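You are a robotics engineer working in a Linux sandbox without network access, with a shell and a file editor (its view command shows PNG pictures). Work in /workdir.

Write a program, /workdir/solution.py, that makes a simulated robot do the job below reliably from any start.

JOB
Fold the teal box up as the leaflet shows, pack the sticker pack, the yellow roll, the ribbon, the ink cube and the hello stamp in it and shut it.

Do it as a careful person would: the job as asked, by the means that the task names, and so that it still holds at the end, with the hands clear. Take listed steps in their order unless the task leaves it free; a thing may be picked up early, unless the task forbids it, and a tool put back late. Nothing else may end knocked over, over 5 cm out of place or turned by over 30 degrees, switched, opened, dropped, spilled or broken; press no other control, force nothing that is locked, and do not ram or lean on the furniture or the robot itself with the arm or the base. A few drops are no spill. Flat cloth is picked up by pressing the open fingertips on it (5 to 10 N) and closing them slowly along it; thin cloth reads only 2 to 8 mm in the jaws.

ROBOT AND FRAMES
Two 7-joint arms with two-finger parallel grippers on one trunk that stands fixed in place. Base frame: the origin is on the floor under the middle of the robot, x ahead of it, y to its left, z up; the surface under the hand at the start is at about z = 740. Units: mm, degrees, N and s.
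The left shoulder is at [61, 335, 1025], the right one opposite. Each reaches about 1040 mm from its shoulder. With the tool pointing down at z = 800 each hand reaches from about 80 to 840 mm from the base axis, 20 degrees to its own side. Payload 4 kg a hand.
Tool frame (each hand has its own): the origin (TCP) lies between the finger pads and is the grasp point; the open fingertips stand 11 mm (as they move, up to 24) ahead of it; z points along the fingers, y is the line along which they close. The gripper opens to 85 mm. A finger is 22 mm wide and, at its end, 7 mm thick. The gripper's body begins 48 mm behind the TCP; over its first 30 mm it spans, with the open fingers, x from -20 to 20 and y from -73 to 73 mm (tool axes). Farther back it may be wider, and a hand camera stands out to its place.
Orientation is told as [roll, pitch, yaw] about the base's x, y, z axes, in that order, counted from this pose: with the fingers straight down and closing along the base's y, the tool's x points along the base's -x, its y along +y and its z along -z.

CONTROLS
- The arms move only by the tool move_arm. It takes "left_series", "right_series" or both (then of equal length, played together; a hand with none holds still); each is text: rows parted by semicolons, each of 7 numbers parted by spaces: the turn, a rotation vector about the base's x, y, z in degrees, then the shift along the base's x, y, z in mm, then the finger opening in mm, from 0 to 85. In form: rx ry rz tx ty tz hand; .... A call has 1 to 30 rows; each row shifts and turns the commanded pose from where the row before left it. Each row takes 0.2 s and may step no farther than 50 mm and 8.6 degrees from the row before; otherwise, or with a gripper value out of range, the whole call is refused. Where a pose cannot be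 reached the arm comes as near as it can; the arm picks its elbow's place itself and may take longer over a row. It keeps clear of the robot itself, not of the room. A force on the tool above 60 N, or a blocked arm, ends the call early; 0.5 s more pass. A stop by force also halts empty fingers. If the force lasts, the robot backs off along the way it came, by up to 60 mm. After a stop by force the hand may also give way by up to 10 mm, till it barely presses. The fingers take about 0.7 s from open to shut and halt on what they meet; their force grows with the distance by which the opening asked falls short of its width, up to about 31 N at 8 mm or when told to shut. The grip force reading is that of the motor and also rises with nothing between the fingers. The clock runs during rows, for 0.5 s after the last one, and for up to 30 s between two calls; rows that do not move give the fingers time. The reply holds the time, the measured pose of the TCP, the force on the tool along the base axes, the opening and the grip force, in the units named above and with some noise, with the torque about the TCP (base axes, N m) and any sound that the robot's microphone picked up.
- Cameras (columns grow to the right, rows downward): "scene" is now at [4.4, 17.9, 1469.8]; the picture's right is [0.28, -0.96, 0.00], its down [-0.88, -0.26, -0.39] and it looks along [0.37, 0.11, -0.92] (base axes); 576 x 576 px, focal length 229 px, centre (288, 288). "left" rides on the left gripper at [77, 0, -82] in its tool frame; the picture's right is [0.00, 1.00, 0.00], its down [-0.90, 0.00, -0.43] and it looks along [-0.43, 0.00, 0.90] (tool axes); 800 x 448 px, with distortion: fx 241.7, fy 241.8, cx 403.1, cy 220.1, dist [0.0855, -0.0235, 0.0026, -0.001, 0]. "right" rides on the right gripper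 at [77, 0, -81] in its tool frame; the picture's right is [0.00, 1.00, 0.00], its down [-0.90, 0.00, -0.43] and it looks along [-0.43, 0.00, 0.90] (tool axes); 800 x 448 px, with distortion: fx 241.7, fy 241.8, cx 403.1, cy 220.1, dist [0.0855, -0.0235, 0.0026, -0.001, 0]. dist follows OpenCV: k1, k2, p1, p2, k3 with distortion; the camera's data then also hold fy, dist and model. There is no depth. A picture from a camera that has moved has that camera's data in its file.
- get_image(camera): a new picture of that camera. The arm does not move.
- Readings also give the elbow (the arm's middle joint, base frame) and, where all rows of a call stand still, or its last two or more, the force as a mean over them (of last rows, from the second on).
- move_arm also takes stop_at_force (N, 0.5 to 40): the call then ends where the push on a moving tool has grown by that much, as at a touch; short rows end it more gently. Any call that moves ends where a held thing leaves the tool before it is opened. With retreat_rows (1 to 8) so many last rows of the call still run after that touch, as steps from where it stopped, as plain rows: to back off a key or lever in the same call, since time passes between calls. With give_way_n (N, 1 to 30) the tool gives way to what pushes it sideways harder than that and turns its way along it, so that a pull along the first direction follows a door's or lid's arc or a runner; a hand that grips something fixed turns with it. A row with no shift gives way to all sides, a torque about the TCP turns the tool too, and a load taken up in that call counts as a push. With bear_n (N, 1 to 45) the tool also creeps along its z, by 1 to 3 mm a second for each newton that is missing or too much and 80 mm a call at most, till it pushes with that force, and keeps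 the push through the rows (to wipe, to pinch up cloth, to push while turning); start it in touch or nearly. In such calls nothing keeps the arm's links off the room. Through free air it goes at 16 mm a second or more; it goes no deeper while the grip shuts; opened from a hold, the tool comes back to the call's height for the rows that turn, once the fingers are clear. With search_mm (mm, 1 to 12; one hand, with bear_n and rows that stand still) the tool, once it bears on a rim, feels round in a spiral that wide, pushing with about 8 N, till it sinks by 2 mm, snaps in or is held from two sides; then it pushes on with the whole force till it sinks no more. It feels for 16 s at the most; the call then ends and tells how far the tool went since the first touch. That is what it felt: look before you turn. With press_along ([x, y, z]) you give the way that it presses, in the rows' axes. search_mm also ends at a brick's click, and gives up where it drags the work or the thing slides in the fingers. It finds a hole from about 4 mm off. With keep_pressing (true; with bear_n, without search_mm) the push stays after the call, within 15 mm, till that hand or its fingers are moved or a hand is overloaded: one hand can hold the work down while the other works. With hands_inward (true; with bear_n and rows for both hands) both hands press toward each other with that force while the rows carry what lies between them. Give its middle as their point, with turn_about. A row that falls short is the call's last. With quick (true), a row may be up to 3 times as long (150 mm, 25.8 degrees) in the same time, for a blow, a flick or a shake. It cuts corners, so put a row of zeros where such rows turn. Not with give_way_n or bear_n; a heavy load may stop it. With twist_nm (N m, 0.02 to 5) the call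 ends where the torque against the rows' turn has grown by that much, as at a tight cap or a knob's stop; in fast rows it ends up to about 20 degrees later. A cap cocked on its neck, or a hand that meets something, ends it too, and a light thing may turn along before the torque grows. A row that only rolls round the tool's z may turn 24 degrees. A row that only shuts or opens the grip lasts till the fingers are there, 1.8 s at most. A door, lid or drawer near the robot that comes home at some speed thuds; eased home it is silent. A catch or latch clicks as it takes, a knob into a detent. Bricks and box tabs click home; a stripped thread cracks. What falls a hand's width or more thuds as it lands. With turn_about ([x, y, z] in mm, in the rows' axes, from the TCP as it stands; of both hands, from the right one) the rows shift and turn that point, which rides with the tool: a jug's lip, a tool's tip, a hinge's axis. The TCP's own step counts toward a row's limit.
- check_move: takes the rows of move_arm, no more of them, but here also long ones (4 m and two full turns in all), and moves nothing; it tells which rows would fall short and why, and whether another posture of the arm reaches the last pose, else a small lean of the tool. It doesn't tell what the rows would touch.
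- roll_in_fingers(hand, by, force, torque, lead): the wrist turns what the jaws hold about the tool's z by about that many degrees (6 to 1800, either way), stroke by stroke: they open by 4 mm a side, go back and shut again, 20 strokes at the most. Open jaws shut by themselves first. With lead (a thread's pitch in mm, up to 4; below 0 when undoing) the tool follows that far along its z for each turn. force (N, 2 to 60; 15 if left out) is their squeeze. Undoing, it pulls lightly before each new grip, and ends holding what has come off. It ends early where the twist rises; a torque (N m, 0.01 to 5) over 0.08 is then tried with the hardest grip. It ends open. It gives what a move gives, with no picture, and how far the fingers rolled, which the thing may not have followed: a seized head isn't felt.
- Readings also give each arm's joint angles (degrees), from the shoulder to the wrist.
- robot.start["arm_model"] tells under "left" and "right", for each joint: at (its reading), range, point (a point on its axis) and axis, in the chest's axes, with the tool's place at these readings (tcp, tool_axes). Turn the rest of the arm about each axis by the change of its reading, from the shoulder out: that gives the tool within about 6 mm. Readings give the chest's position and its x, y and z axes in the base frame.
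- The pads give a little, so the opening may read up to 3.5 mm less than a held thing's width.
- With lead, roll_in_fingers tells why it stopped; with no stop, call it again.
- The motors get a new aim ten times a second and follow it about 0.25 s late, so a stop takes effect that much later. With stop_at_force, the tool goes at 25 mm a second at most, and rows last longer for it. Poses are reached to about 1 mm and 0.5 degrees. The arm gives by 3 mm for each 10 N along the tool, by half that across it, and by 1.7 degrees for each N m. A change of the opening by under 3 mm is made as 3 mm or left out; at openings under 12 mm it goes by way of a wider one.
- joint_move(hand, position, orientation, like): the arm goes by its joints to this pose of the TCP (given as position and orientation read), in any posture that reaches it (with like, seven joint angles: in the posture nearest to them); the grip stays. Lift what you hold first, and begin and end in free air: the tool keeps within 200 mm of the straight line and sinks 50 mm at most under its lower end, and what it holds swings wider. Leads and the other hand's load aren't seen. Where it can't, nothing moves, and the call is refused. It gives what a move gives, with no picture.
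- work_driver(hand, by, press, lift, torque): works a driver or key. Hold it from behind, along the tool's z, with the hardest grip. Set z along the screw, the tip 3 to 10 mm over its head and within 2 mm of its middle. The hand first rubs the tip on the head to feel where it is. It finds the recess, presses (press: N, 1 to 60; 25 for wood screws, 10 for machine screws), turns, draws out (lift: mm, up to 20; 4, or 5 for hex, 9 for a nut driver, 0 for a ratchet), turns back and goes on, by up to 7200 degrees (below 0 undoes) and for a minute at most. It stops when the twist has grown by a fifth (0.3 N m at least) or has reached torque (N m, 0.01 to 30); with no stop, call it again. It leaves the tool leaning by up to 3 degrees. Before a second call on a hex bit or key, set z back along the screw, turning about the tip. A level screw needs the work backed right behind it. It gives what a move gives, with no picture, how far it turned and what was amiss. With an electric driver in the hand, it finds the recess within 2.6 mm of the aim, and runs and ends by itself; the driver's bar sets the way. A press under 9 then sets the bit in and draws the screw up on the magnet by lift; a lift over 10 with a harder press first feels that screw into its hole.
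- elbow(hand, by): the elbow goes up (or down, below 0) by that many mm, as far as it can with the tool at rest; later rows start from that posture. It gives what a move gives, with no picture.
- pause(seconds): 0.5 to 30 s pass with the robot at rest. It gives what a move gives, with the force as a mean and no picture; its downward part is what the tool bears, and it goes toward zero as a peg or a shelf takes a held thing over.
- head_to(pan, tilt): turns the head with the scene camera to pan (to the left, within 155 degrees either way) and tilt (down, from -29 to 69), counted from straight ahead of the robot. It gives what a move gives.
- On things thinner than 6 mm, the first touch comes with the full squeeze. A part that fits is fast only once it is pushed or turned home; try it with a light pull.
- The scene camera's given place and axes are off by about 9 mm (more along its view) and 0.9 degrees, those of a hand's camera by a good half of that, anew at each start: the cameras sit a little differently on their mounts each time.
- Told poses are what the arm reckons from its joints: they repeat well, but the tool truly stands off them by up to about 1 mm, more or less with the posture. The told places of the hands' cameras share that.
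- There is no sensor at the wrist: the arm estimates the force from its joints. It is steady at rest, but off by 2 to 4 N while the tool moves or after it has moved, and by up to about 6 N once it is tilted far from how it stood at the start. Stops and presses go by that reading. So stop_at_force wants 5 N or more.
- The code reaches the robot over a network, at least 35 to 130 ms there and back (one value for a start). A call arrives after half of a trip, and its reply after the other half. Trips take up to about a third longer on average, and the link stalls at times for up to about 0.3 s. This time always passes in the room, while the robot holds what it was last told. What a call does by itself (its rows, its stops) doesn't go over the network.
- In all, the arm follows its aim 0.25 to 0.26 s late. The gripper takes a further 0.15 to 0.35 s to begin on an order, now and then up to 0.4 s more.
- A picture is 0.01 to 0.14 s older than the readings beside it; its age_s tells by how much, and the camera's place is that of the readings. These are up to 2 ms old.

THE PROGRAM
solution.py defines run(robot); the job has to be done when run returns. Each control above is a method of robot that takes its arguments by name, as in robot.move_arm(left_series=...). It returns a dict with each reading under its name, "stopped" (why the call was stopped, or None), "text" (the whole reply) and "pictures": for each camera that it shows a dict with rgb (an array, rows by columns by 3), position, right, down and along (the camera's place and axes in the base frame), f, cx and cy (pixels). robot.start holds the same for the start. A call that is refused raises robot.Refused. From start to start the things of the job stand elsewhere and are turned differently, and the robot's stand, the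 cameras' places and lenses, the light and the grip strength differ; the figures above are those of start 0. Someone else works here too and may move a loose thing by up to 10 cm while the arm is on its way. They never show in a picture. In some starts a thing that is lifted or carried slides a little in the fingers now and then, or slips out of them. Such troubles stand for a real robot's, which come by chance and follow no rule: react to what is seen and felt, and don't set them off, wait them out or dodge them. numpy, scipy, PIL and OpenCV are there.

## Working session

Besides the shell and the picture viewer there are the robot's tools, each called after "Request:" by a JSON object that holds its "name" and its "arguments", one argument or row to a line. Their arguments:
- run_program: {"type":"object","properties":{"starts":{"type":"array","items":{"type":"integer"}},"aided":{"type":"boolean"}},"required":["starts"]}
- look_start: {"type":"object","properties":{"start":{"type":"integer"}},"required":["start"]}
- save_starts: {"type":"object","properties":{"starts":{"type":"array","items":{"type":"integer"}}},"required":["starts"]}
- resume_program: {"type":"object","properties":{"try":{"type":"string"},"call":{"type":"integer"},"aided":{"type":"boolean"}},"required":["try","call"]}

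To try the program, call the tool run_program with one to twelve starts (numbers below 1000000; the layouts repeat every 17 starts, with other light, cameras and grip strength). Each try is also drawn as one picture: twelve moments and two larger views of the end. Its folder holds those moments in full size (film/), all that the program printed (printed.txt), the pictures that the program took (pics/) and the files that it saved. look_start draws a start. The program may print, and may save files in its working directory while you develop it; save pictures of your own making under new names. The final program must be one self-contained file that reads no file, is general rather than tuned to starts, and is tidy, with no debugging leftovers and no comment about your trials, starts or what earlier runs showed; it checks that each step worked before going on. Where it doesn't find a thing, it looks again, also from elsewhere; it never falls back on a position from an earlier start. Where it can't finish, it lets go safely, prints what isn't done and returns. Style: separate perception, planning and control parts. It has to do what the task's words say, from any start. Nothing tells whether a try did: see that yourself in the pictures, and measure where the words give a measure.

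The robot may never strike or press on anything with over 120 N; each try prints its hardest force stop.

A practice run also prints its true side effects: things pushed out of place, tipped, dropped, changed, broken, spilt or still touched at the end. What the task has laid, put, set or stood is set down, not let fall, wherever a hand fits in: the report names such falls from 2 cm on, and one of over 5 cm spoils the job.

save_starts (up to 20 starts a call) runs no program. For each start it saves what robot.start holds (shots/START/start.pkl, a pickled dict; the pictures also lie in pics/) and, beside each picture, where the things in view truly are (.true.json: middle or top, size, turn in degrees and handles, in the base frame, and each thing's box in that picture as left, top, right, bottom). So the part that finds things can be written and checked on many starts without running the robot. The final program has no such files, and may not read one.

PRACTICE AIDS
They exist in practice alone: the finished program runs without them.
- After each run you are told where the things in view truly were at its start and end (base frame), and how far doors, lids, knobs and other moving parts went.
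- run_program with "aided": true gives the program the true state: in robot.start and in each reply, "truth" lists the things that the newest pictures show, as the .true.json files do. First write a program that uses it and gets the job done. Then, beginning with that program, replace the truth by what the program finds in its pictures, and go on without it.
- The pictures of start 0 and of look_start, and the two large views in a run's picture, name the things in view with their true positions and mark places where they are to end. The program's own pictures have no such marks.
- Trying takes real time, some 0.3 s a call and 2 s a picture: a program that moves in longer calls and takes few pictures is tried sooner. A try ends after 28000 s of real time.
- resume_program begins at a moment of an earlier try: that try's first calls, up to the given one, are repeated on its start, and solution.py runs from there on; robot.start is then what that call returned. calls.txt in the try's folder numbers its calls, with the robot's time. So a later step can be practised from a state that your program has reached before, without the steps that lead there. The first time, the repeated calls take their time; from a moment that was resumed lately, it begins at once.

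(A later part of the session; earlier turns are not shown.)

```bash
cd /workdir && cat src/p2_planning.py
```

```text
# ======================================================================================
# Planning
# ======================================================================================
# A pose holds the TCP, the attitude (yaw, lean toward +u, lean toward +v) and the opening, in
# the box frame.  A part that is None stays as it is.

Pose = namedtuple('Pose', 'position attitude width', defaults=(None, None, None))
STILL = Pose()
POINTING_DOWN = np.diag([-1.0, 1.0, -1.0])
SHOULDERS = {LEFT: vec(61, 335, 1025), RIGHT: vec(61, -335, 1025)}
SIGNS = {LEFT: 1, RIGHT: -1}
WRIST_BEHIND_TCP = 310


def tool_axes(attitude):
    yaw, lean_u, lean_v = attitude
    return rotation((-lean_v, lean_u, 0)) @ about_z(yaw) @ POINTING_DOWN


def attitude_of(axes, about_yaw):
    """The attitude of these tool axes, with the yaw within half a turn of `about_yaw`."""
    up = -axes[:, 2]
    leans = math.degrees(math.acos(np.clip(up[2], -1, 1))) * up[:2] / max(np.linalg.norm(up[:2]), 1e-9)
    roll = tool_axes((0, *leans)).T @ axes
    return vec(about_yaw + wrap(-math.degrees(math.atan2(roll[1, 0], roll[0, 0])) - about_yaw), *leans)


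def turned(attitude, angle):
    return vec(attitude[0] + angle, *(about_z(angle)[:2, :2] @ attitude[1:]))


def arm_to(hand, position, attitude):
    """The distance and the bearing from the shoulder to the wrist for a pose in the base frame."""
    arm = position - WRIST_BEHIND_TCP * tool_axes(attitude)[:, 2] - SHOULDERS[hand]
    return np.linalg.norm(arm), math.degrees(math.atan2(arm[1], arm[0]))


def within_reach(hand, box, pose):
    attitude = turned(vec(*pose.attitude), box.yaw)
    distance, bearing = arm_to(hand, box.to_base(pose.position), attitude)
    return 258 < distance < 712 and 30 < SIGNS[hand] * (attitude[0] - bearing) < 310


def tip_ahead(width):
    """How far the fingertips stand ahead of the TCP; they swing on 57.5 mm links."""
    return math.sqrt(57.5 ** 2 - (width / 2 - 5.5) ** 2) - 33


def finger_points(width):
    tip = tip_ahead(width)
    pads = [(x, s * (width / 2 + 7), tip - up) for x in (-11, 11) for s in (-1, 1) for up in range(0, 38, 2)]
    backs = [(x, s * (width / 2 + 13.5), tip - up) for x in (-7.5, 7.5) for s in (-1, 1) for up in range(6, 38, 2)]
    return np.array(pads + backs)


def tips_at(point, attitude, width=0):
    """The middle of the fingertips over a point and their lowest corner at its height."""
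    axes = tool_axes(attitude)
    position = vec(*point) - axes[:, 2] * tip_ahead(width)
    position[2] = point[2] - (finger_points(width) @ axes[2]).min()
    return Pose(position, attitude, width)


def pad_at(point, attitude, facing, width):
    """The lower edge of the pad that faces a direction at a point."""
    axes = tool_axes(attitude)
    edge = vec(0, -np.sign(axes[:, 1] @ facing) * width / 2, tip_ahead(width))
    return Pose(vec(*point) - axes @ edge, attitude, width)


def above(pose, z):
    return pose._replace(position=vec(*pose.position[:2], z))


def nudged(pose, *shift):
    return pose._replace(position=pose.position + vec(*shift))


# ---- folding -------------------------------------------------------------------------

class FlatFold:
    """A panel that lies flat and is raised by its free edge with one pad of an open hand.

    The pad butts against the edge and prises it up by friction until the crease gives.  Then it
    sweeps the panel well past its place, since the card springs back.  All along the hand leans
    `away` from the hand that holds the card down.
    """

    def __init__(self, name, hand, hinge, out, length, yaw, away, leans, sweep, least, slide=0):
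        self.name, self.hand, self.length, self.yaw, self.leans = name, hand, length, yaw, leans
        self.hinge, self.out, self.away = vec(*hinge, 0), vec(*out, 0), vec(*away, 0)
        self.sweep, self.least, self.slide = sweep, least, slide

    def at(self, distance, z, lean=12, progress=0):
        aside = np.interp(progress, (0, 1), self.leans)
        point = self.hinge + distance * self.out + progress * self.slide * self.away + vec(0, 0, z + 11 * sind(aside))
        return pad_at(point, (self.yaw, *(lean * self.out + aside * self.away)[:2]), -self.out, 60)

    def ready(self):
        return self.at(self.length + 7, 12, 6)

    def pushing(self, depth):
        return self.at(self.length - depth, -2, 6)

    def prising(self, depth):
        """Up to 40 degrees with the push kept on, then back out."""
        lead = 1.5 - 2.5 * self.out[0]

        def pose(angle, depth, lead):
            radius = self.length - depth
            return self.at(radius * cosd(angle) - lead * sind(angle),
                           0.6 + radius * sind(angle) + lead * cosd(angle), 6)

        up = [pose(angle, depth, lead) for angle in range(0, 41, 4)]
        down = [pose(30, depth - 4, lead - 2), pose(22, depth - 5, lead / 2 - 2),
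                pose(16, depth - 6, lead / 2 - 3), pose(16, -4, 0)]
        return up + [STILL] * 2, down

    def lifting(self):
        rise = [self.at(self.length * cosd(a) - 8, max(2.8, self.length * sind(a) - 7))
                for a in (15, 20, 25, 32, 40, 50, 60)]
        return [self.at(self.length + 5, 2.5), self.at(self.length - 8, 2.5)] + rise

    def on_arc(self, angle):
        radius = self.length - 8
        return self.at(radius * cosd(angle) + 2 * sind(angle), 1.5 + radius * sind(angle) - 2 * cosd(angle),
                       progress=np.clip((angle - 60) / 50, 0, 1))

    def sweeping(self, top):
        return [self.on_arc(angle) for angle in (*range(70, top, 8), top)]

    def leaving(self, top):
        rest = 0.5 * top
        out = self.at(self.length * cosd(rest - 25) + 6, self.length - 6, progress=1)
        return [self.on_arc(angle) for angle in range(top - 12, int(rest) + 10, -12)] + [out, above(out, 100)]

    def choices(self):
        return [{self.name: angle} for angle in range(0, 121, 4)]


class EarFold:
    """An ear of a standing side, swept round into the tray with the shut fingers."""

    def __init__(self, side, end, hand, attitude, sweep, least):
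        self.name, self.hand, self.attitude, self.sweep, self.least = f'{side} {end} ear', hand, attitude, sweep, least
        self.su, self.sv = (1 if side == 'far' else -1), (1 if end == 'front' else -1)
        self.hinge = vec(88.5 * self.su, PANELS[self.name].point[1], 0)
        self.radius = 40 if end == 'front' else 35

    def at(self, angle, gap=0):
        along = vec(-self.su * sind(angle), self.sv * cosd(angle), 0)
        normal = vec(-self.su * cosd(angle), -self.sv * sind(angle), 0)
        pose = tips_at(self.hinge + self.radius * along + vec(0, 0, 22), self.attitude)
        points = pose.position + finger_points(0) @ tool_axes(self.attitude).T
        return nudged(pose, *(-normal * (((points[points[:, 2] < 45] - self.hinge) @ normal).max() + CARD / 2 + gap)))

    def ready(self):
        return self.at(-34, 7)

    def sweeping(self, top):
        return [self.at(angle) for angle in (*range(-20, top, 15), top)]

    def leaving(self, top):
        out = self.at(72, 4)
        return [self.at(angle) for angle in range(top - 15, 75, -15)] + [out, above(out, 100)]

    def choices(self):
        return [{self.name: angle} for angle in range(-44, 121, 4)]


PARKING = {LEFT: vec(380, 560, TABLE_TOP + 260), RIGHT: vec(380, -560, TABLE_TOP + 260)}
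Hold = namedtuple('Hold', 'hand pose')
HOLD_FRONT = Hold(LEFT, tips_at((0, 45, 4), (0, 0, 33)))
HOLD_BACK = Hold(RIGHT, tips_at((0, -45, 4), (-180, 0, -33)))
HOLD_BACK_WALL = Hold(RIGHT, tips_at((0, -106, 4), (-180, 0, -33)))
HOLD_LID = Hold(LEFT, tips_at((-4, -172, 4), (180, 0, 30)))

SIDES = {
    'far': (FlatFold('far side', RIGHT, (86, 0), (1, 0), 45, -270, (0, -1), (8, 16), 172, 76, 30), HOLD_FRONT),
    'near': (FlatFold('near side', LEFT, (-86, 2), (-1, 0), 45, 90, (0, 1), (8, 18), 172, 76, 30), HOLD_BACK),
}
EARS = (
    (EarFold('far', 'back', RIGHT, (-270, 0, -15), 168, 85), HOLD_FRONT),
    (EarFold('near', 'back', RIGHT, (-270, 15, -15), 168, 85), HOLD_FRONT),
    (EarFold('far', 'front', LEFT, (0, 0, 20), 155, 78), HOLD_BACK),
    (EarFold('near', 'front', LEFT, (0, 0, 15), 155, 78), HOLD_BACK),
)
LID_FOLDS = (
    FlatFold('near wing', RIGHT, (-81, -214), (-1, 0), 38, -270, (0, -1), (12, 18), 168, 92),
    FlatFold('far wing', RIGHT, (81, -214), (1, 0), 38, -270, (0, -1), (12, 18), 168, 92),
    FlatFold('flap', RIGHT, (38, -277), (0, -1), 39, -180, (1, 0), (4, 12), 102, 45),
)

FRONT_EDGE = FlatFold('inner', LEFT, (0, 126.5), (0, 1), 48.5, 180, (1, 0), (0, 0), None, None)
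FRONT_CURLED = {'front': 43, 'rim': 41, 'inner': 14}
FRONT_LOCKED = {'front': 89.5, 'rim': 81.5, 'inner': 97.5}


def outer_pad(v, z, lean, width=60):
    return pad_at((0, v, z), (180, 0, lean), (0, -1, 0), width)


def inner_pad(v, z, lean, width):
    return pad_at((0, v, z), (180, 0, lean), (0, 1, 0), width)


def curling_path():
    """Pushes the free edge of the front wall up and over, so that its three creases give."""
    up = ((181, 2.5), (168, 2.5), (165, 12), (159, 24), (148, 39), (135, 51))
    over = ((118, 56), (102, 57), (86, 55), (72, 51), (62, 46), (58, 41))
    back = ((69, 56), (86, 62), (102, 65), (119, 64), (140, 60), (146, 62))
    return [[outer_pad(v, z, 12) for v, z in part] for part in (up, over, back)]


def roller(front, rim, inner, lean, width, distance, gap=0):
    """The back of the inner finger on the inner wall, with the three creases at these angles."""
    def way(angle):
        return vec(cosd(angle), sind(angle))

    slope = front + rim + inner
    off = CARD / 2 + gap + 7 * max(0, sind(180 - lean - slope))
    point = vec(81, CARD / 2) + 45.5 * way(front) + 7 * way(front + rim) + distance * way(slope) + off * way(slope - 90)
    return inner_pad(*point, lean, width)


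def rolling_path():
    """Stands the front wall up and tucks the inner wall down, till both lie between the pads."""
    over = ((58, 38, 8, 20, 48, 20), (76, 45, 10, 20, 48, 20), (90, 56, 12, 20, 48, 23),
            (92, 76, 15, 18, 48, 28), (90, 92, 18, 12, 45, 32))
    down = [inner_pad(v, z, 0, 83 - v) for v, z in ((42, 26), (47, 18), (53, 11), (58, 7))]
    return roller(40, 30, 2, 20, 48, 24, gap=9), [roller(*state) for state in over], down


def front_choices():
    cracked = [{'front': a, 'rim': b, 'inner': c} for a in (0, 8) for b in (0, 8, 16) for c in (0, 8, 16)]
    curled = [{'front': a, 'rim': b, 'inner': c} for a in (28, 36, 43, 50, 57) for b in (33, 41, 52) for c in (14, 35, 58)]
    return cracked + curled + [FRONT_LOCKED]


def tray_lifter(angle, push):
    """The shut fingertips against the front wall, with the tray tipped up by an angle."""
    normal, up = vec(0, cosd(angle), sind(angle)), vec(0, -sind(angle), cosd(angle))
    point, attitude = vec(0, -81, CARD / 2) + (163.5 - push) * normal + 22 * up, (90, 0, 35 - angle / 9)
    axes = tool_axes(attitude)
    position = point - axes[:, 2] * tip_ahead(0)
    return Pose(position - normal * ((position + finger_points(0) @ axes.T - point) @ normal).min(), attitude, 0)


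def on_rim(angle, down=0):
    """The shut fingertips on top of the front wall, with the tray tipped up by an angle."""
    lean = 25 - angle / 4
    v, z = vec(-81, CARD / 2) + 160 * vec(cosd(angle), sind(angle)) + 46.5 * vec(-sind(angle), cosd(angle))
    return tips_at((0, v - 11 * cosd(lean) * (1 - angle / 60), z - down), (260, 0, lean))


def lid_point(back, lid, distance, out):
    """A point on the lid's middle line, `out` above its middle plane."""
    along, normal = vec(0, -cosd(back + lid), sind(back + lid)), vec(0, -sind(back + lid), -cosd(back + lid))
    return vec(0, -81 - 45 * cosd(back), CARD / 2 + 45 * sind(back)) + distance * along + out * normal


def lid_pusher(back, lid, distance, lean, gap=0):
    """The wide open hand with the back of its front fingertip on the lid."""
    attitude, tip = (-180, 0, -lean), tip_ahead(85)
    axes, normal = tool_axes(attitude), vec(0, -sind(back + lid), -cosd(back + lid))
    finger = np.array([(0, -42.5, tip), (0, -49.5, tip), (0, -56, tip - 6)]) @ axes.T
    position = lid_point(back, lid, distance, CARD / 2 + gap) - finger[1]
    return Pose(position - normal * ((finger - finger[1]) @ normal).min(), attitude, 85)


def braced_pusher(lid, gap=0):
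    """The front fingertip on the lid while the rear pad keeps the back wall upright."""
    pose = lid_pusher(90, lid, 85, 98 - lid, gap)
    rear = pose.position + tool_axes(pose.attitude) @ vec(0, 42.5, tip_ahead(85))
    return lid_pusher(90, lid, 85 + (-82.8 - rear[1]) / sind(lid), 98 - lid, gap)


def lid_path(back, lid):
    """From beside the open lid to half shut."""
    start = lid_pusher(back - 2, lid - 2, 140, 38, gap=14) if lid < 20 else lid_pusher(back - 2, lid - 2, 100, 40, gap=20)
    rising = [lid_pusher(b, lid, np.interp(b, (74, 85, 90), (142, 130, 115)) if lid < 20 else 100, 39)
              for b in (*range(int(back), 88, 6), 90)]
    closing = [lid_pusher(90, a, max(88, 115 - 1.2 * a), 40) for a in range(int(lid) + 5, 50, 5)]
    return start, rising + closing + [braced_pusher(52)]


def flap_pusher(lid, flap):
    """The shut fingertips against the flap's outside, but no lower than the top of the box."""
    slope = lid + flap
    point = lid_point(90, lid, 151, 0) + vec(0, 29 * sind(slope) - CARD / 2 * cosd(slope), 29 * cosd(slope) + CARD / 2 * sind(slope))
    return tips_at((0, point[1] + 11.5, max(52, point[2])), (260, 0, 2))


def lid_choices():
    ajar = [{'back': back, 'lid': lid, 'flap': 62} for back in range(38, 91, 7) for lid in range(0, 85, 7)]
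    return ajar + [{'back': 88, 'lid': lid, 'flap': 86} for lid in range(76, 98, 3)]


# ---- where to work -------------------------------------------------------------------

def foot_near(table, y0, y1):
    """The least x of a leaflet's foot between two values of y."""
    points = [point for foot in table.leaflets for point in np.linspace(*foot, 30) if y0 <= point[1] <= y1]
    return min([point[0] for point in points], default=np.inf)


def first_side(box, table):
    """The side with more room at its edge, from the leaflet behind or the table's edge in front."""
    far, near = box.to_base([(131, 0, 0), (-131, 0, 0)])
    far_room = foot_near(table, far[1] - 130, far[1] + 60) - far[0] - 42
    return 'far' if far_room > min(20, near[0] - table.near - 22) else 'near'


def work_place(box, table, things, front_room):
    """A place within both arms' reach that leaves `front_room` (u, v pairs) free of the things."""
    x = min(max(425, table.near + 152), foot_near(table, -570, -90) - 180)
    y = -240 - 0.4 * max(0, 425 - x)
    for thing in things:
        for point in thing.outline():
            y = min([y] + [point[1] - v for u, v in front_room if abs(point[0] - x) < u + 8])
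    return box.moved(x, max(y, table.right + 341), 0)


ROOM_TO_FOLD = ((20, 208), (90, 188), (150, 150))
ROOM_TO_TIP = ((20, 125), (95, 100))


def sliding_path(box, goal, grip, obstacles):
    """Places through which the box is slid by its point `grip` with the least rubbing on things."""
    outline = box.from_base(np.vstack(panel_corners(box)))
    outline = np.vstack([np.linspace(a, b, 8) for a, b in zip(outline, np.roll(outline, -1, 0))])

    def clearance_along(path):
        gaps = []
        for a, b in zip([box] + path, path):
            for share in np.linspace(0.1, 1, 10):
                yaw = a.yaw + share * (b.yaw - a.yaw)
                held = (1 - share) * a.to_base(grip) + share * b.to_base(grip)
                points = (outline - grip) @ about_z(yaw).T + held
                gaps.append(np.linalg.norm(points[:, None, :2] - obstacles[:, :2], axis=2).min(initial=15))
        return sum(gaps) / len(gaps) + min(gaps)

    backed_off = [[box.moved(*box.to_base((0, -back, 0))[:2], box.yaw), goal] for back in (25, 50)]
    return max([[goal]] + backed_off, key=lambda path: clearance_along(path) - 0.5 * len(path))


# ---- packing -------------------------------------------------------------------------

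Slot = namedtuple('Slot', 'u v yaw')
SLOTS = {
    'sticker pack': Slot(-30.5, 25, 0),
    'yellow roll': Slot(43.5, 33, 135),
    'ribbon': Slot(47, -33.5, 0),
    'ink cube': Slot(-51, -38.5, 0),
    'hello stamp': Slot(-4, -40, 0),
}
FLOOR = (-73, 73), (-70, 66)
Transfer = namedtuple('Transfer', 'hand grasp place')


def in_slot(name, slot, box):
    return Thing(name, *box.to_base((slot.u, slot.v, CARD)), box.yaw + slot.yaw)


def is_packed(thing, box):
    """Whether the thing lies on the floor of the tray, clear of where the wings and the flap go."""
    points = box.from_base(thing.corners())
    return all(low <= points[:, k].min() and points[:, k].max() <= high for k, (low, high) in enumerate(FLOOR))


def free_slots(name, box, others):
    """The thing's own slot if it is free, then the other free places on the floor, nearest first."""
    own = SLOTS[name]
    grid = [Slot(u, v, yaw) for u in range(-54, 55, 6) for v in range(-54, 55, 6) for yaw in (0, 90)]
    taken = np.vstack([np.zeros((0, 3)), *map(thing_points, others)])
    for slot in [own] + sorted(grid, key=lambda s: math.hypot(s.u - own.u, s.v - own.v)):
        thing = in_slot(name, slot, box)
        gaps = np.linalg.norm(thing_points(thing)[:, None, :2] - taken[:, :2], axis=2)
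        if is_packed(thing, box) and gaps.min(initial=np.inf) > 2.5 + 2.5 * (slot is not own):
            yield slot


def thing_points(thing):
    """Points on a thing's top, close along its outline."""
    outline, middle = thing.outline(), vec(thing.x, thing.y)
    outline = np.vstack([np.linspace(a, b, math.ceil(math.dist(a, b) / 3), endpoint=False)
                         for a, b in zip(outline, np.roll(outline, -1, 0))])
    points = np.vstack([outline] + [middle + share * (outline[::3] - middle) for share in (0.75, 0.5, 0.2)])
    return np.c_[points, np.full(len(points), thing.z + thing.kind.height)]


def leaflet_points(table):
    points = [vec(*point, TABLE_TOP) + vec(LEAFLET_SLOPE * height + behind, 0, height)
              for foot in table.leaflets for point in np.linspace(*foot, 36)
              for height in np.linspace(10, LEAFLET_HEIGHT, 9) for behind in (-6, 40 * (height > 250))]
    return np.array(points).reshape(-1, 3)


def box_points(box):
    points = np.vstack([placed(box.frames(), EDGE_PANEL, EDGE_PLACE + vec(0, 0, face)) for face in (0, CARD)])
    return points[points[:, 2] > TABLE_TOP + 25]


def gripper_points(width):
    """The outline of the hand, level by level, in its tool frame."""
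    def block(x0, x1, y0, y1, up):
        corners = np.array([(x0, y0), (x1, y0), (x1, y1), (x0, y1)])
        sides = [np.linspace(a, b, 2 + int(np.abs(b - a).max() / (4 if up < 10 else 12)))
                 for a, b in zip(corners, np.roll(corners, -1, 0))]
        return [(x, y, tip_ahead(width) - up) for x, y in np.vstack(sides)]

    half, knuckle, points = width / 2, 63 + 15 * width / 85, []
    for s in (1, -1):
        points += block(-11, 11, s * half, s * (half + 7), 0) + block(-8, 8, s * half, s * (half + 13.5), 6)
        points += block(-14, 14, s * half, s * (half + 21), 42) + block(-19, 19, s * half, s * knuckle, 52)
    points += block(-42, 42, -30, 30, 90) + block(-57, 105, -22, 22, 95) + block(-47, 90, -55, 55, 155)
    return np.array(points)


def clearance(pose, obstacles, most=30):
    """The least level distance from the hand, coming down to a pose, to anything that high."""
    points = pose.position + gripper_points(pose.width) @ tool_axes(pose.attitude).T
    near = obstacles[np.linalg.norm(obstacles[:, :2] - pose.position[:2], axis=1) < 170]
    gaps = np.linalg.norm(points[:, None, :2] - near[:, :2], axis=2)
    return gaps[points[:, None, 2] < near[:, 2] + 3].min(initial=most)


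def overflight(start, end, obstacles):
    """Poses along the line from start to end, raised where the hand would not clear the obstacles."""
    count = 1 + int(max(math.dist(start.position, end.position) / 40, math.dist(start.attitude, end.attitude) / 20))
    poses = [Pose(p, a, end.width) for p, a in zip(np.linspace(start.position, end.position, count + 1),
                                                   np.linspace(start.attitude, end.attitude, count + 1))]
    hand, needs = gripper_points(60)[::3], []
    for pose in poses:
        points = pose.position + hand @ tool_axes(pose.attitude).T
        over = np.linalg.norm(points[:, None, :2] - obstacles[:, :2], axis=2) < 22
        needs.append(pose.position[2] + (obstacles[:, 2] + 22 - points[:, None, 2])[over].max(initial=-500))
    ridge = np.minimum(np.maximum.accumulate(needs), np.maximum.accumulate(needs[::-1])[::-1])
    path = [above(pose, max(pose.position[2], z)) for pose, z in zip(poses, ridge)]
    return path if any(ridge > [pose.position[2] for pose in poses]) else []


def grip_pose(thing, box, yaw, lean, play):
    """The hand round a thing's upper part, leaning about its closing line, with `play` at each pad."""
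    point = box.from_base((thing.x, thing.y, thing.z + max(8, thing.kind.height - 12) - 11 * sind(abs(lean))))
    return tips_at(point, turned(vec(0, lean, 0), yaw), thing.kind.width)._replace(width=thing.kind.width + 2 * play)


def plan_transfer(thing, slot, box, obstacles):
    """The hand and the poses with which a thing is best taken and set in its slot, or None."""
    obstacles = box.from_base(obstacles)
    target, kind = in_slot(thing.name, slot, box), thing.kind
    period = 15 if kind.round else 90 if kind.length == kind.width else 180
    options = []
    for hand, lean, end in itertools.product(HANDS, (0, 10, -10, 20, -20), slot.yaw + np.arange(-360, 361, 180)):
        place = grip_pose(target, box, end, lean, 3.5)
        room = clearance(place, obstacles, 4.5) if within_reach(hand, box, above(place, 90)) else 0
        if room < 2.5:
            continue
        for yaw, play in itertools.product(wrap(thing.yaw - box.yaw, period) + np.arange(-360, 361, period), (11, 5)):
            cost = abs(yaw - end) / 90 + abs(lean) / 4 + 6 * (hand == RIGHT) - play / 2 - 3 * room
            options.append((cost, Transfer(hand, grip_pose(thing, box, yaw, lean, play), place)))
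    best, found = np.inf, None
    for cost, transfer in sorted(options, key=lambda option: option[0]):
        if cost - 18 > best:
            break
        if all(within_reach(transfer.hand, box, pose) for pose in (transfer.grasp, above(transfer.grasp, 130))):
            room = clearance(transfer.grasp, obstacles, 18)
            if room > 2.5 and cost - room < best:
                best, found = cost - room, transfer
    return found


def way_out(pose, box, table):
    """The pose drawn back toward the robot till the hand can turn freely of the leaflets."""
    point = box.to_base(pose.position)
    point[0] = min(point[0], foot_near(table, point[1] - 260, point[1] + 130) - 115)
    return pose._replace(position=box.from_base(point))


def carrying_path(transfer, box, table):
    """Low over the table, then just over the wall."""
    grasp, place = transfer.grasp._replace(width=None), transfer.place._replace(width=None)
    high = nudged(place, 0, 0, 52)
    path = [nudged(grasp, 0, 0, 36)]
    path.append(way_out(path[0], box, table))
    shares = np.linspace(0, 1, 30)[:, None]
    line = path[1].position * (1 - shares) + above(high, path[1].position[2]).position * shares
    clear = np.flatnonzero(line[:, 1] > 170)
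    if len(clear):
        share = shares[clear[-1]]
        path.append(Pose(line[clear[-1]], grasp.attitude * (1 - share) + place.attitude * share))
    if min(pose.position[1] for pose in path) < 150:
        path = [above(pose, high.position[2]) for pose in path]
    return path + [above(path[-1], high.position[2]), high]
```

```bash
cd /workdir && sed -n 1,330p src/p3_control.py
```

```text
# ======================================================================================
# Control
# ======================================================================================

class Arms:
    """Moves the two hands through poses that are given in the frame of `box`."""

    def __init__(self, robot):
        self.robot, self.reading = robot, robot.start
        self.box = Box(0, 0, 0)
        self.aims = {}
        for hand in HANDS:
            position = vec(*self.reading[hand + '_position'])
            bearing = arm_to(hand, position, (0, 0, 0))[1]
            yaw = bearing + SIGNS[hand] * (170 - self.reading[hand + '_joint angles'][6])
            self.aims[hand] = Pose(position, vec(yaw, 0, 0), min(85.0, self.width(hand)))
            self.take_measured(hand)

    def width(self, hand):
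        return self.reading[hand + '_width']

    def force(self, hand):
        return vec(*self.reading[hand + '_ft_force']) @ about_z(self.box.yaw)

    def aim(self, hand):
        aim = self.aims[hand]
        return Pose(self.box.from_base(aim.position), turned(aim.attitude, -self.box.yaw))

    def take_measured(self, hand):
        axes = Rotation.from_euler('xyz', self.reading[hand + '_orientation'], degrees=True).as_matrix()
        self.aims[hand] = self.aims[hand]._replace(
            position=vec(*self.reading[hand + '_position']),
            attitude=attitude_of(axes @ POINTING_DOWN, self.aims[hand].attitude[0]))

    def _rows(self, hand, poses, step):
        rows, last = [], self.aims[hand]
        for pose in poses:
            position = last.position if pose.position is None else self.box.to_base(pose.position)
            attitude = last.attitude if pose.attitude is None else turned(vec(*pose.attitude), self.box.yaw)
            width = last.width if pose.width is None else float(np.clip(pose.width, 0, 85))
            count = math.ceil(max(1, np.linalg.norm(position - last.position) / step,
                                  np.linalg.norm(attitude - last.attitude) / 7.5))
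            rows += [Pose(p, a, width) for p, a in zip(np.linspace(last.position, position, count + 1)[1:],
                                                       np.linspace(last.attitude, attitude, count + 1)[1:])]
            last = rows[-1]
        return rows

    def _series(self, hand, rows):
        texts = []
        for row in rows:
            last, self.aims[hand] = self.aims[hand], row
            turn = Rotation.from_matrix(tool_axes(row.attitude) @ tool_axes(last.attitude).T).as_rotvec(degrees=True)
            texts.append(' '.join(f'{value:.3f}' for value in (*turn, *(row.position - last.position), row.width)))
        return ';'.join(texts)

    def move(self, paths, step=45, carrying=False, **options):
        """Plays the hands' paths together.  Returns whether a touch ended it, if one was asked for."""
        rows = {hand: self._rows(hand, paths.get(hand, ()), step) for hand in HANDS}
        count = max(map(len, rows.values()))
        for hand in HANDS:
            rows[hand] += (rows[hand][-1:] or [self.aims[hand]]) * (count - len(rows[hand]))
        done = 0
        while done < count:
            before = dict(self.aims)
            series = {hand + '_series': self._series(hand, rows[hand][done:done + 30]) for hand in HANDS}
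            try:
                self.reading = self.robot.move_arm(**series, **options)
            except self.robot.Refused as refusal:
                self.aims = before
                raise Setback(f'a move was refused: {refusal}')
            stop = self.reading['stopped'] or ''
            short = 'out of reach' in self.reading['text']
            if not stop and not short:
                done += 30
                continue
            row = re.search(r'row (\d+)', stop or self.reading['text'])
            done += int(row.group(1)) if row else 1
            misses = []
            for hand in HANDS:
                self.aims[hand] = aim = rows[hand][min(done, count) - 1]
                self.take_measured(hand)
                misses.append(math.dist(aim.position, self.aims[hand].position))
            if 'held thing left' in stop:
                if carrying:
                    raise Setback('it slipped out of the fingers')
                done -= 1
            elif short:
                if max(misses) > 25:
                    raise Setback('a pose was out of reach')
            elif 'stop_at_force' in options:
                return True
            else:
                raise Setback(stop)
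        return False

    def go(self, hand, *poses, **options):
        return self.move({hand: poses}, **options)

    def shift(self, hand, *shift, wait=0, **options):
        return self.go(hand, nudged(self.aim(hand), *shift), *[STILL] * wait, **options)

    def settle(self, hand, *poses, **options):
        """Ends in free air and takes up the small lag of the arm there."""
        self.go(hand, *poses, STILL, STILL, **options)
        self.aims[hand] = self.aims[hand]._replace(position=vec(*self.reading[hand + '_position']))

    def press(self, hand, force):
        """From just above the card, presses straight down on it."""
        free = self.force(hand)
        self.shift(hand, 0, 0, -13, wait=2, step=4)
        for _ in range(4):
            felt = self.force(hand) - free
            aside = np.where(np.abs(felt[:2]) > 4, felt[:2], 0)
            if felt[2] > force - 3 and not aside.any():
                break
            self.shift(hand, *np.clip(aside / 2, -5, 5), -np.clip((force - felt[2]) / 2, -3, 9), wait=2, step=4)
        if (self.force(hand) - free)[2] < 0.6 * force:
            raise Setback('the card is not held down')


class Job:
    """The steps of the job.  Each is looked at afterwards and tried again if it did not work."""

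    TRIES = 4

    def __init__(self, robot):
        self.robot, self.arms = robot, Arms(robot)
        self.mounts, self.things = {}, {}
        self.table = self.clutter = self.hold = self.load = None

    @property
    def box(self):
        return self.arms.box

    @box.setter
    def box(self, box):
        self.arms.box = box

    # ---- looking ---------------------------------------------------------------------

    def view(self, camera):
        return View(camera, self.robot.get_image(camera=camera)['pictures'][camera], self.mounts.get(camera))

    def scene_views(self):
        """The scene from the head as it is, then turned to other sides."""
        yield self.view('scene')
        for pan, tilt in ((0, 62), (-25, 60), (25, 60), (0, 62)):
            self.robot.head_to(pan=pan, tilt=tilt)
            yield self.view('scene')

    def lookout(self, v, z, yaw):
        """A pose over the box's middle line from which to look down, with a yaw in the base frame."""
        point = self.box.to_base((0, v, z))
        point[0] = max(330, min(point[0], foot_near(self.table, -1000, 1000) - 125))
        return Pose(self.box.from_base(point), (yaw - self.box.yaw, 0, 0), 0)

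    def survey(self):
        """Finds the blank, calibrates the cameras on it and maps the table."""
        for scene in self.scene_views():
            box = search_box(scene, Box(450, -200, 0), range(-180, 180, 12))
            if box is None:
                continue
            self.box = search_box(scene, box, box.yaw + np.arange(-8, 9, 2))
            self.table = find_table(scene, self.box)
            if abs(self.box.yaw) > 60 or self.box.y > 50:
                raise Failure('the blank lies where the arms cannot work on it')
            views = [scene]
            for left_yaw, right_yaw, z in ((250, -90, 140), (180, -180, 100), (90, -265, 160)):
                self.arms.move({LEFT: [self.lookout(150, z, left_yaw), STILL],
                                RIGHT: [self.lookout(-170, z, right_yaw), STILL]})
                views += [self.view(hand) for hand in HANDS]
            box, mounts = calibrate(views, self.box)
            if min(agreement([view], box) for view in views) > 0.3:
                self.box, self.mounts = box, mounts
                self.table = find_table(scene, box)
                self.notice(scene)
                self.clutter = find_clutter(scene, box, self.table, self.things.values())
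                return
            self.stand_aside()
        raise Failure('the blank was not found')

    def measure(self, cameras=HANDS, choices=()):
        views = [self.view(camera) for camera in cameras]
        box = measure_box(views, self.box, choices)
        if agreement(views, box) < 0.3:
            raise Setback('the box is not where it was')
        self.box = box
        return views

    def find_box_again(self, choices):
        """Looks at the box from above and, if it has moved far, seeks it with the head."""
        scenes = self.scene_views()
        while True:
            self.travel({LEFT: self.lookout(150, 200, 180), RIGHT: self.lookout(-170, 200, -180)}, 200)
            try:
                return self.measure(choices=choices)
            except Setback:
                self.stand_aside()
                scene = next(scenes, None)
                if scene is None:
                    raise Failure('the box was lost from sight')
                box = search_box(scene, self.box, self.box.yaw + np.arange(-40, 41, 4))
                self.box = refine_box([scene], box, (6, 4, 2)) if box else self.box

    # ---- moving about ----------------------------------------------------------------

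    def let_go(self):
        if self.hold:
            hand, self.hold = self.hold.hand, None
            self.arms.go(hand, above(self.arms.aim(hand), 36), step=8)

    def flight(self, start, *poses):
        """The path through these poses that keeps over the box and whatever stands about."""
        obstacles = self.box.from_base(np.vstack([box_points(self.box)[::2], self.clutter]))
        path = []
        for pose in poses:
            pose = pose._replace(attitude=start.attitude if pose.attitude is None else vec(*pose.attitude))
            path += overflight(start, pose, obstacles) + [pose]
            start = pose
        return [pose for pose, following in zip(path, path[1:]) if following.position[2] != pose.position[2]
                or not np.allclose(following.position, pose.position)] + [path[-1], STILL]

    def travel(self, targets, height):
        """Lifts the hands and takes them above their target poses."""
        if self.hold and self.hold.hand in targets:
            self.let_go()
        lifts = {hand: above(self.arms.aim(hand), min(height, 130)) for hand in targets
                 if self.arms.aim(hand).position[2] < min(height, 130) - 1}
        self.arms.move({hand: [pose] for hand, pose in lifts.items()})
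        self.arms.move({hand: self.flight(self.arms.aim(hand), above(pose, height)) for hand, pose in targets.items()})

    def reach_over(self, hand, pose, height):
        """Takes a hand above a pose, by way of the room in front of the leaflets."""
        start, end = self.arms.aim(hand), above(pose, height)
        if np.abs(np.r_[start.position[:2] - end.position[:2], start.attitude - end.attitude]).max() < 20:
            return self.arms.go(hand, end, STILL)
        start = above(start, max(start.position[2], 105))
        detour = [way_out(pose, self.box, self.table) for pose in (start, end)]
        self.arms.go(hand, start, *self.flight(start, *detour, end))

    def stand_aside(self, hands=HANDS):
        """Takes hands up and out of the head's view of the table."""
        for hand in hands:
            pose = Pose(self.box.from_base(PARKING[hand]), vec(SIGNS[hand] * 180 - self.box.yaw, 0, 0))
            if np.linalg.norm(pose.position - self.arms.aim(hand).position) > 10:
                self.reach_over(hand, pose, pose.position[2])

    def achieve(self, what, done, act, choices=()):
        """Acts until the box is seen to be as it should."""
        for attempt in range(self.TRIES):
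            if done():
                return
            try:
                act(attempt)
                self.measure(choices=choices)
            except Setback as setback:
                print(f'{what}: {setback}')
                self.recover(choices)
        if not done():
            raise Failure(f'{what} did not work')

    def recover(self, choices=()):
        for _ in range(self.TRIES):
            try:
                self.release()
                return self.find_box_again(choices)
            except Setback as setback:
                print(f'drawing back: {setback}')
        raise Failure('the hands cannot draw back')

    def release(self):
        """Opens a hand that pinches something, then lifts both."""
        self.let_go()
        self.put_back()
        arms = self.arms
        arms.move({hand: [Pose(width=arms.width(hand) + 12)] * 4 for hand in HANDS
                   if arms.width(hand) > arms.aims[hand].width + 1.5})
        arms.move({hand: [above(arms.aim(hand), max(150, arms.aim(hand).position[2]))] for hand in HANDS}, step=20)

    def get_set(self, hand, start, hold, height=105):
        """One hand above `start` and the other holding the card down, on a fresh look at the box."""
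        for _ in range(self.TRIES):
            box = self.box
            self.travel({hand: start, **({} if self.hold is hold else {hold.hand: hold.pose})}, height)
            if self.hold is hold:
                return
            self.measure()
            if box.distance_to(self.box) < 10:
                box = self.box
                self.arms.go(hold.hand, above(hold.pose, 50))
                self.arms.settle(hold.hand, hold.pose._replace(position=hold.pose.position + vec(0, 0, 3)), step=12)
                self.hold = hold
                self.arms.press(hold.hand, 36)
                self.measure([hand])
                if box.distance_to(self.box) < 10:
                    return
                self.let_go()
        raise Setback('the box does not stay in place')

    # ---- folding ---------------------------------------------------------------------

    def crack(self, fold, force):
        """Prises a flat panel up until its crease gives."""
        arms, hand, helper = self.arms, fold.hand, other(fold.hand)
        arms.go(hand, above(fold.ready(), 50))
        arms.settle(hand, fold.ready(), step=15)
        free, depth = arms.force(hand), 14
        arms.go(hand, fold.pushing(-7), fold.pushing(4), step=4)
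        arms.move({hand: [fold.pushing(depth), STILL, STILL], helper: [nudged(arms.aim(helper), *(8 * fold.out))]}, step=3)
        missing = force - (arms.force(hand) - free) @ fold.out
        if missing > 1.5:
            depth += min(7, missing / 1.1)
            arms.go(hand, fold.pushing(depth), STILL, step=3)
        up, down = fold.prising(depth)
        arms.go(hand, *up, step=3)
        arms.move({hand: down, helper: [nudged(arms.aim(helper), *(-8 * fold.out))]}, step=4)

    def fold_flat(self, fold, hold, height=105):
        def act(attempt):
            self.get_set(fold.hand, fold.ready(), hold, height)
            if self.box.angle(fold.name) < 6:
                self.crack(fold, 19 + 3 * attempt)
            else:
                self.arms.settle(fold.hand, above(fold.ready(), 50), fold.ready(), step=15)
            top = fold.sweep + 2 * attempt * (self.box.angle(fold.name) > 30)
            self.arms.go(fold.hand, *fold.lifting(), step=5)
            self.arms.go(fold.hand, *fold.sweeping(top), *[STILL] * (15 if top > 120 else 2))
            self.arms.go(fold.hand, *fold.leaving(top), step=14)
```

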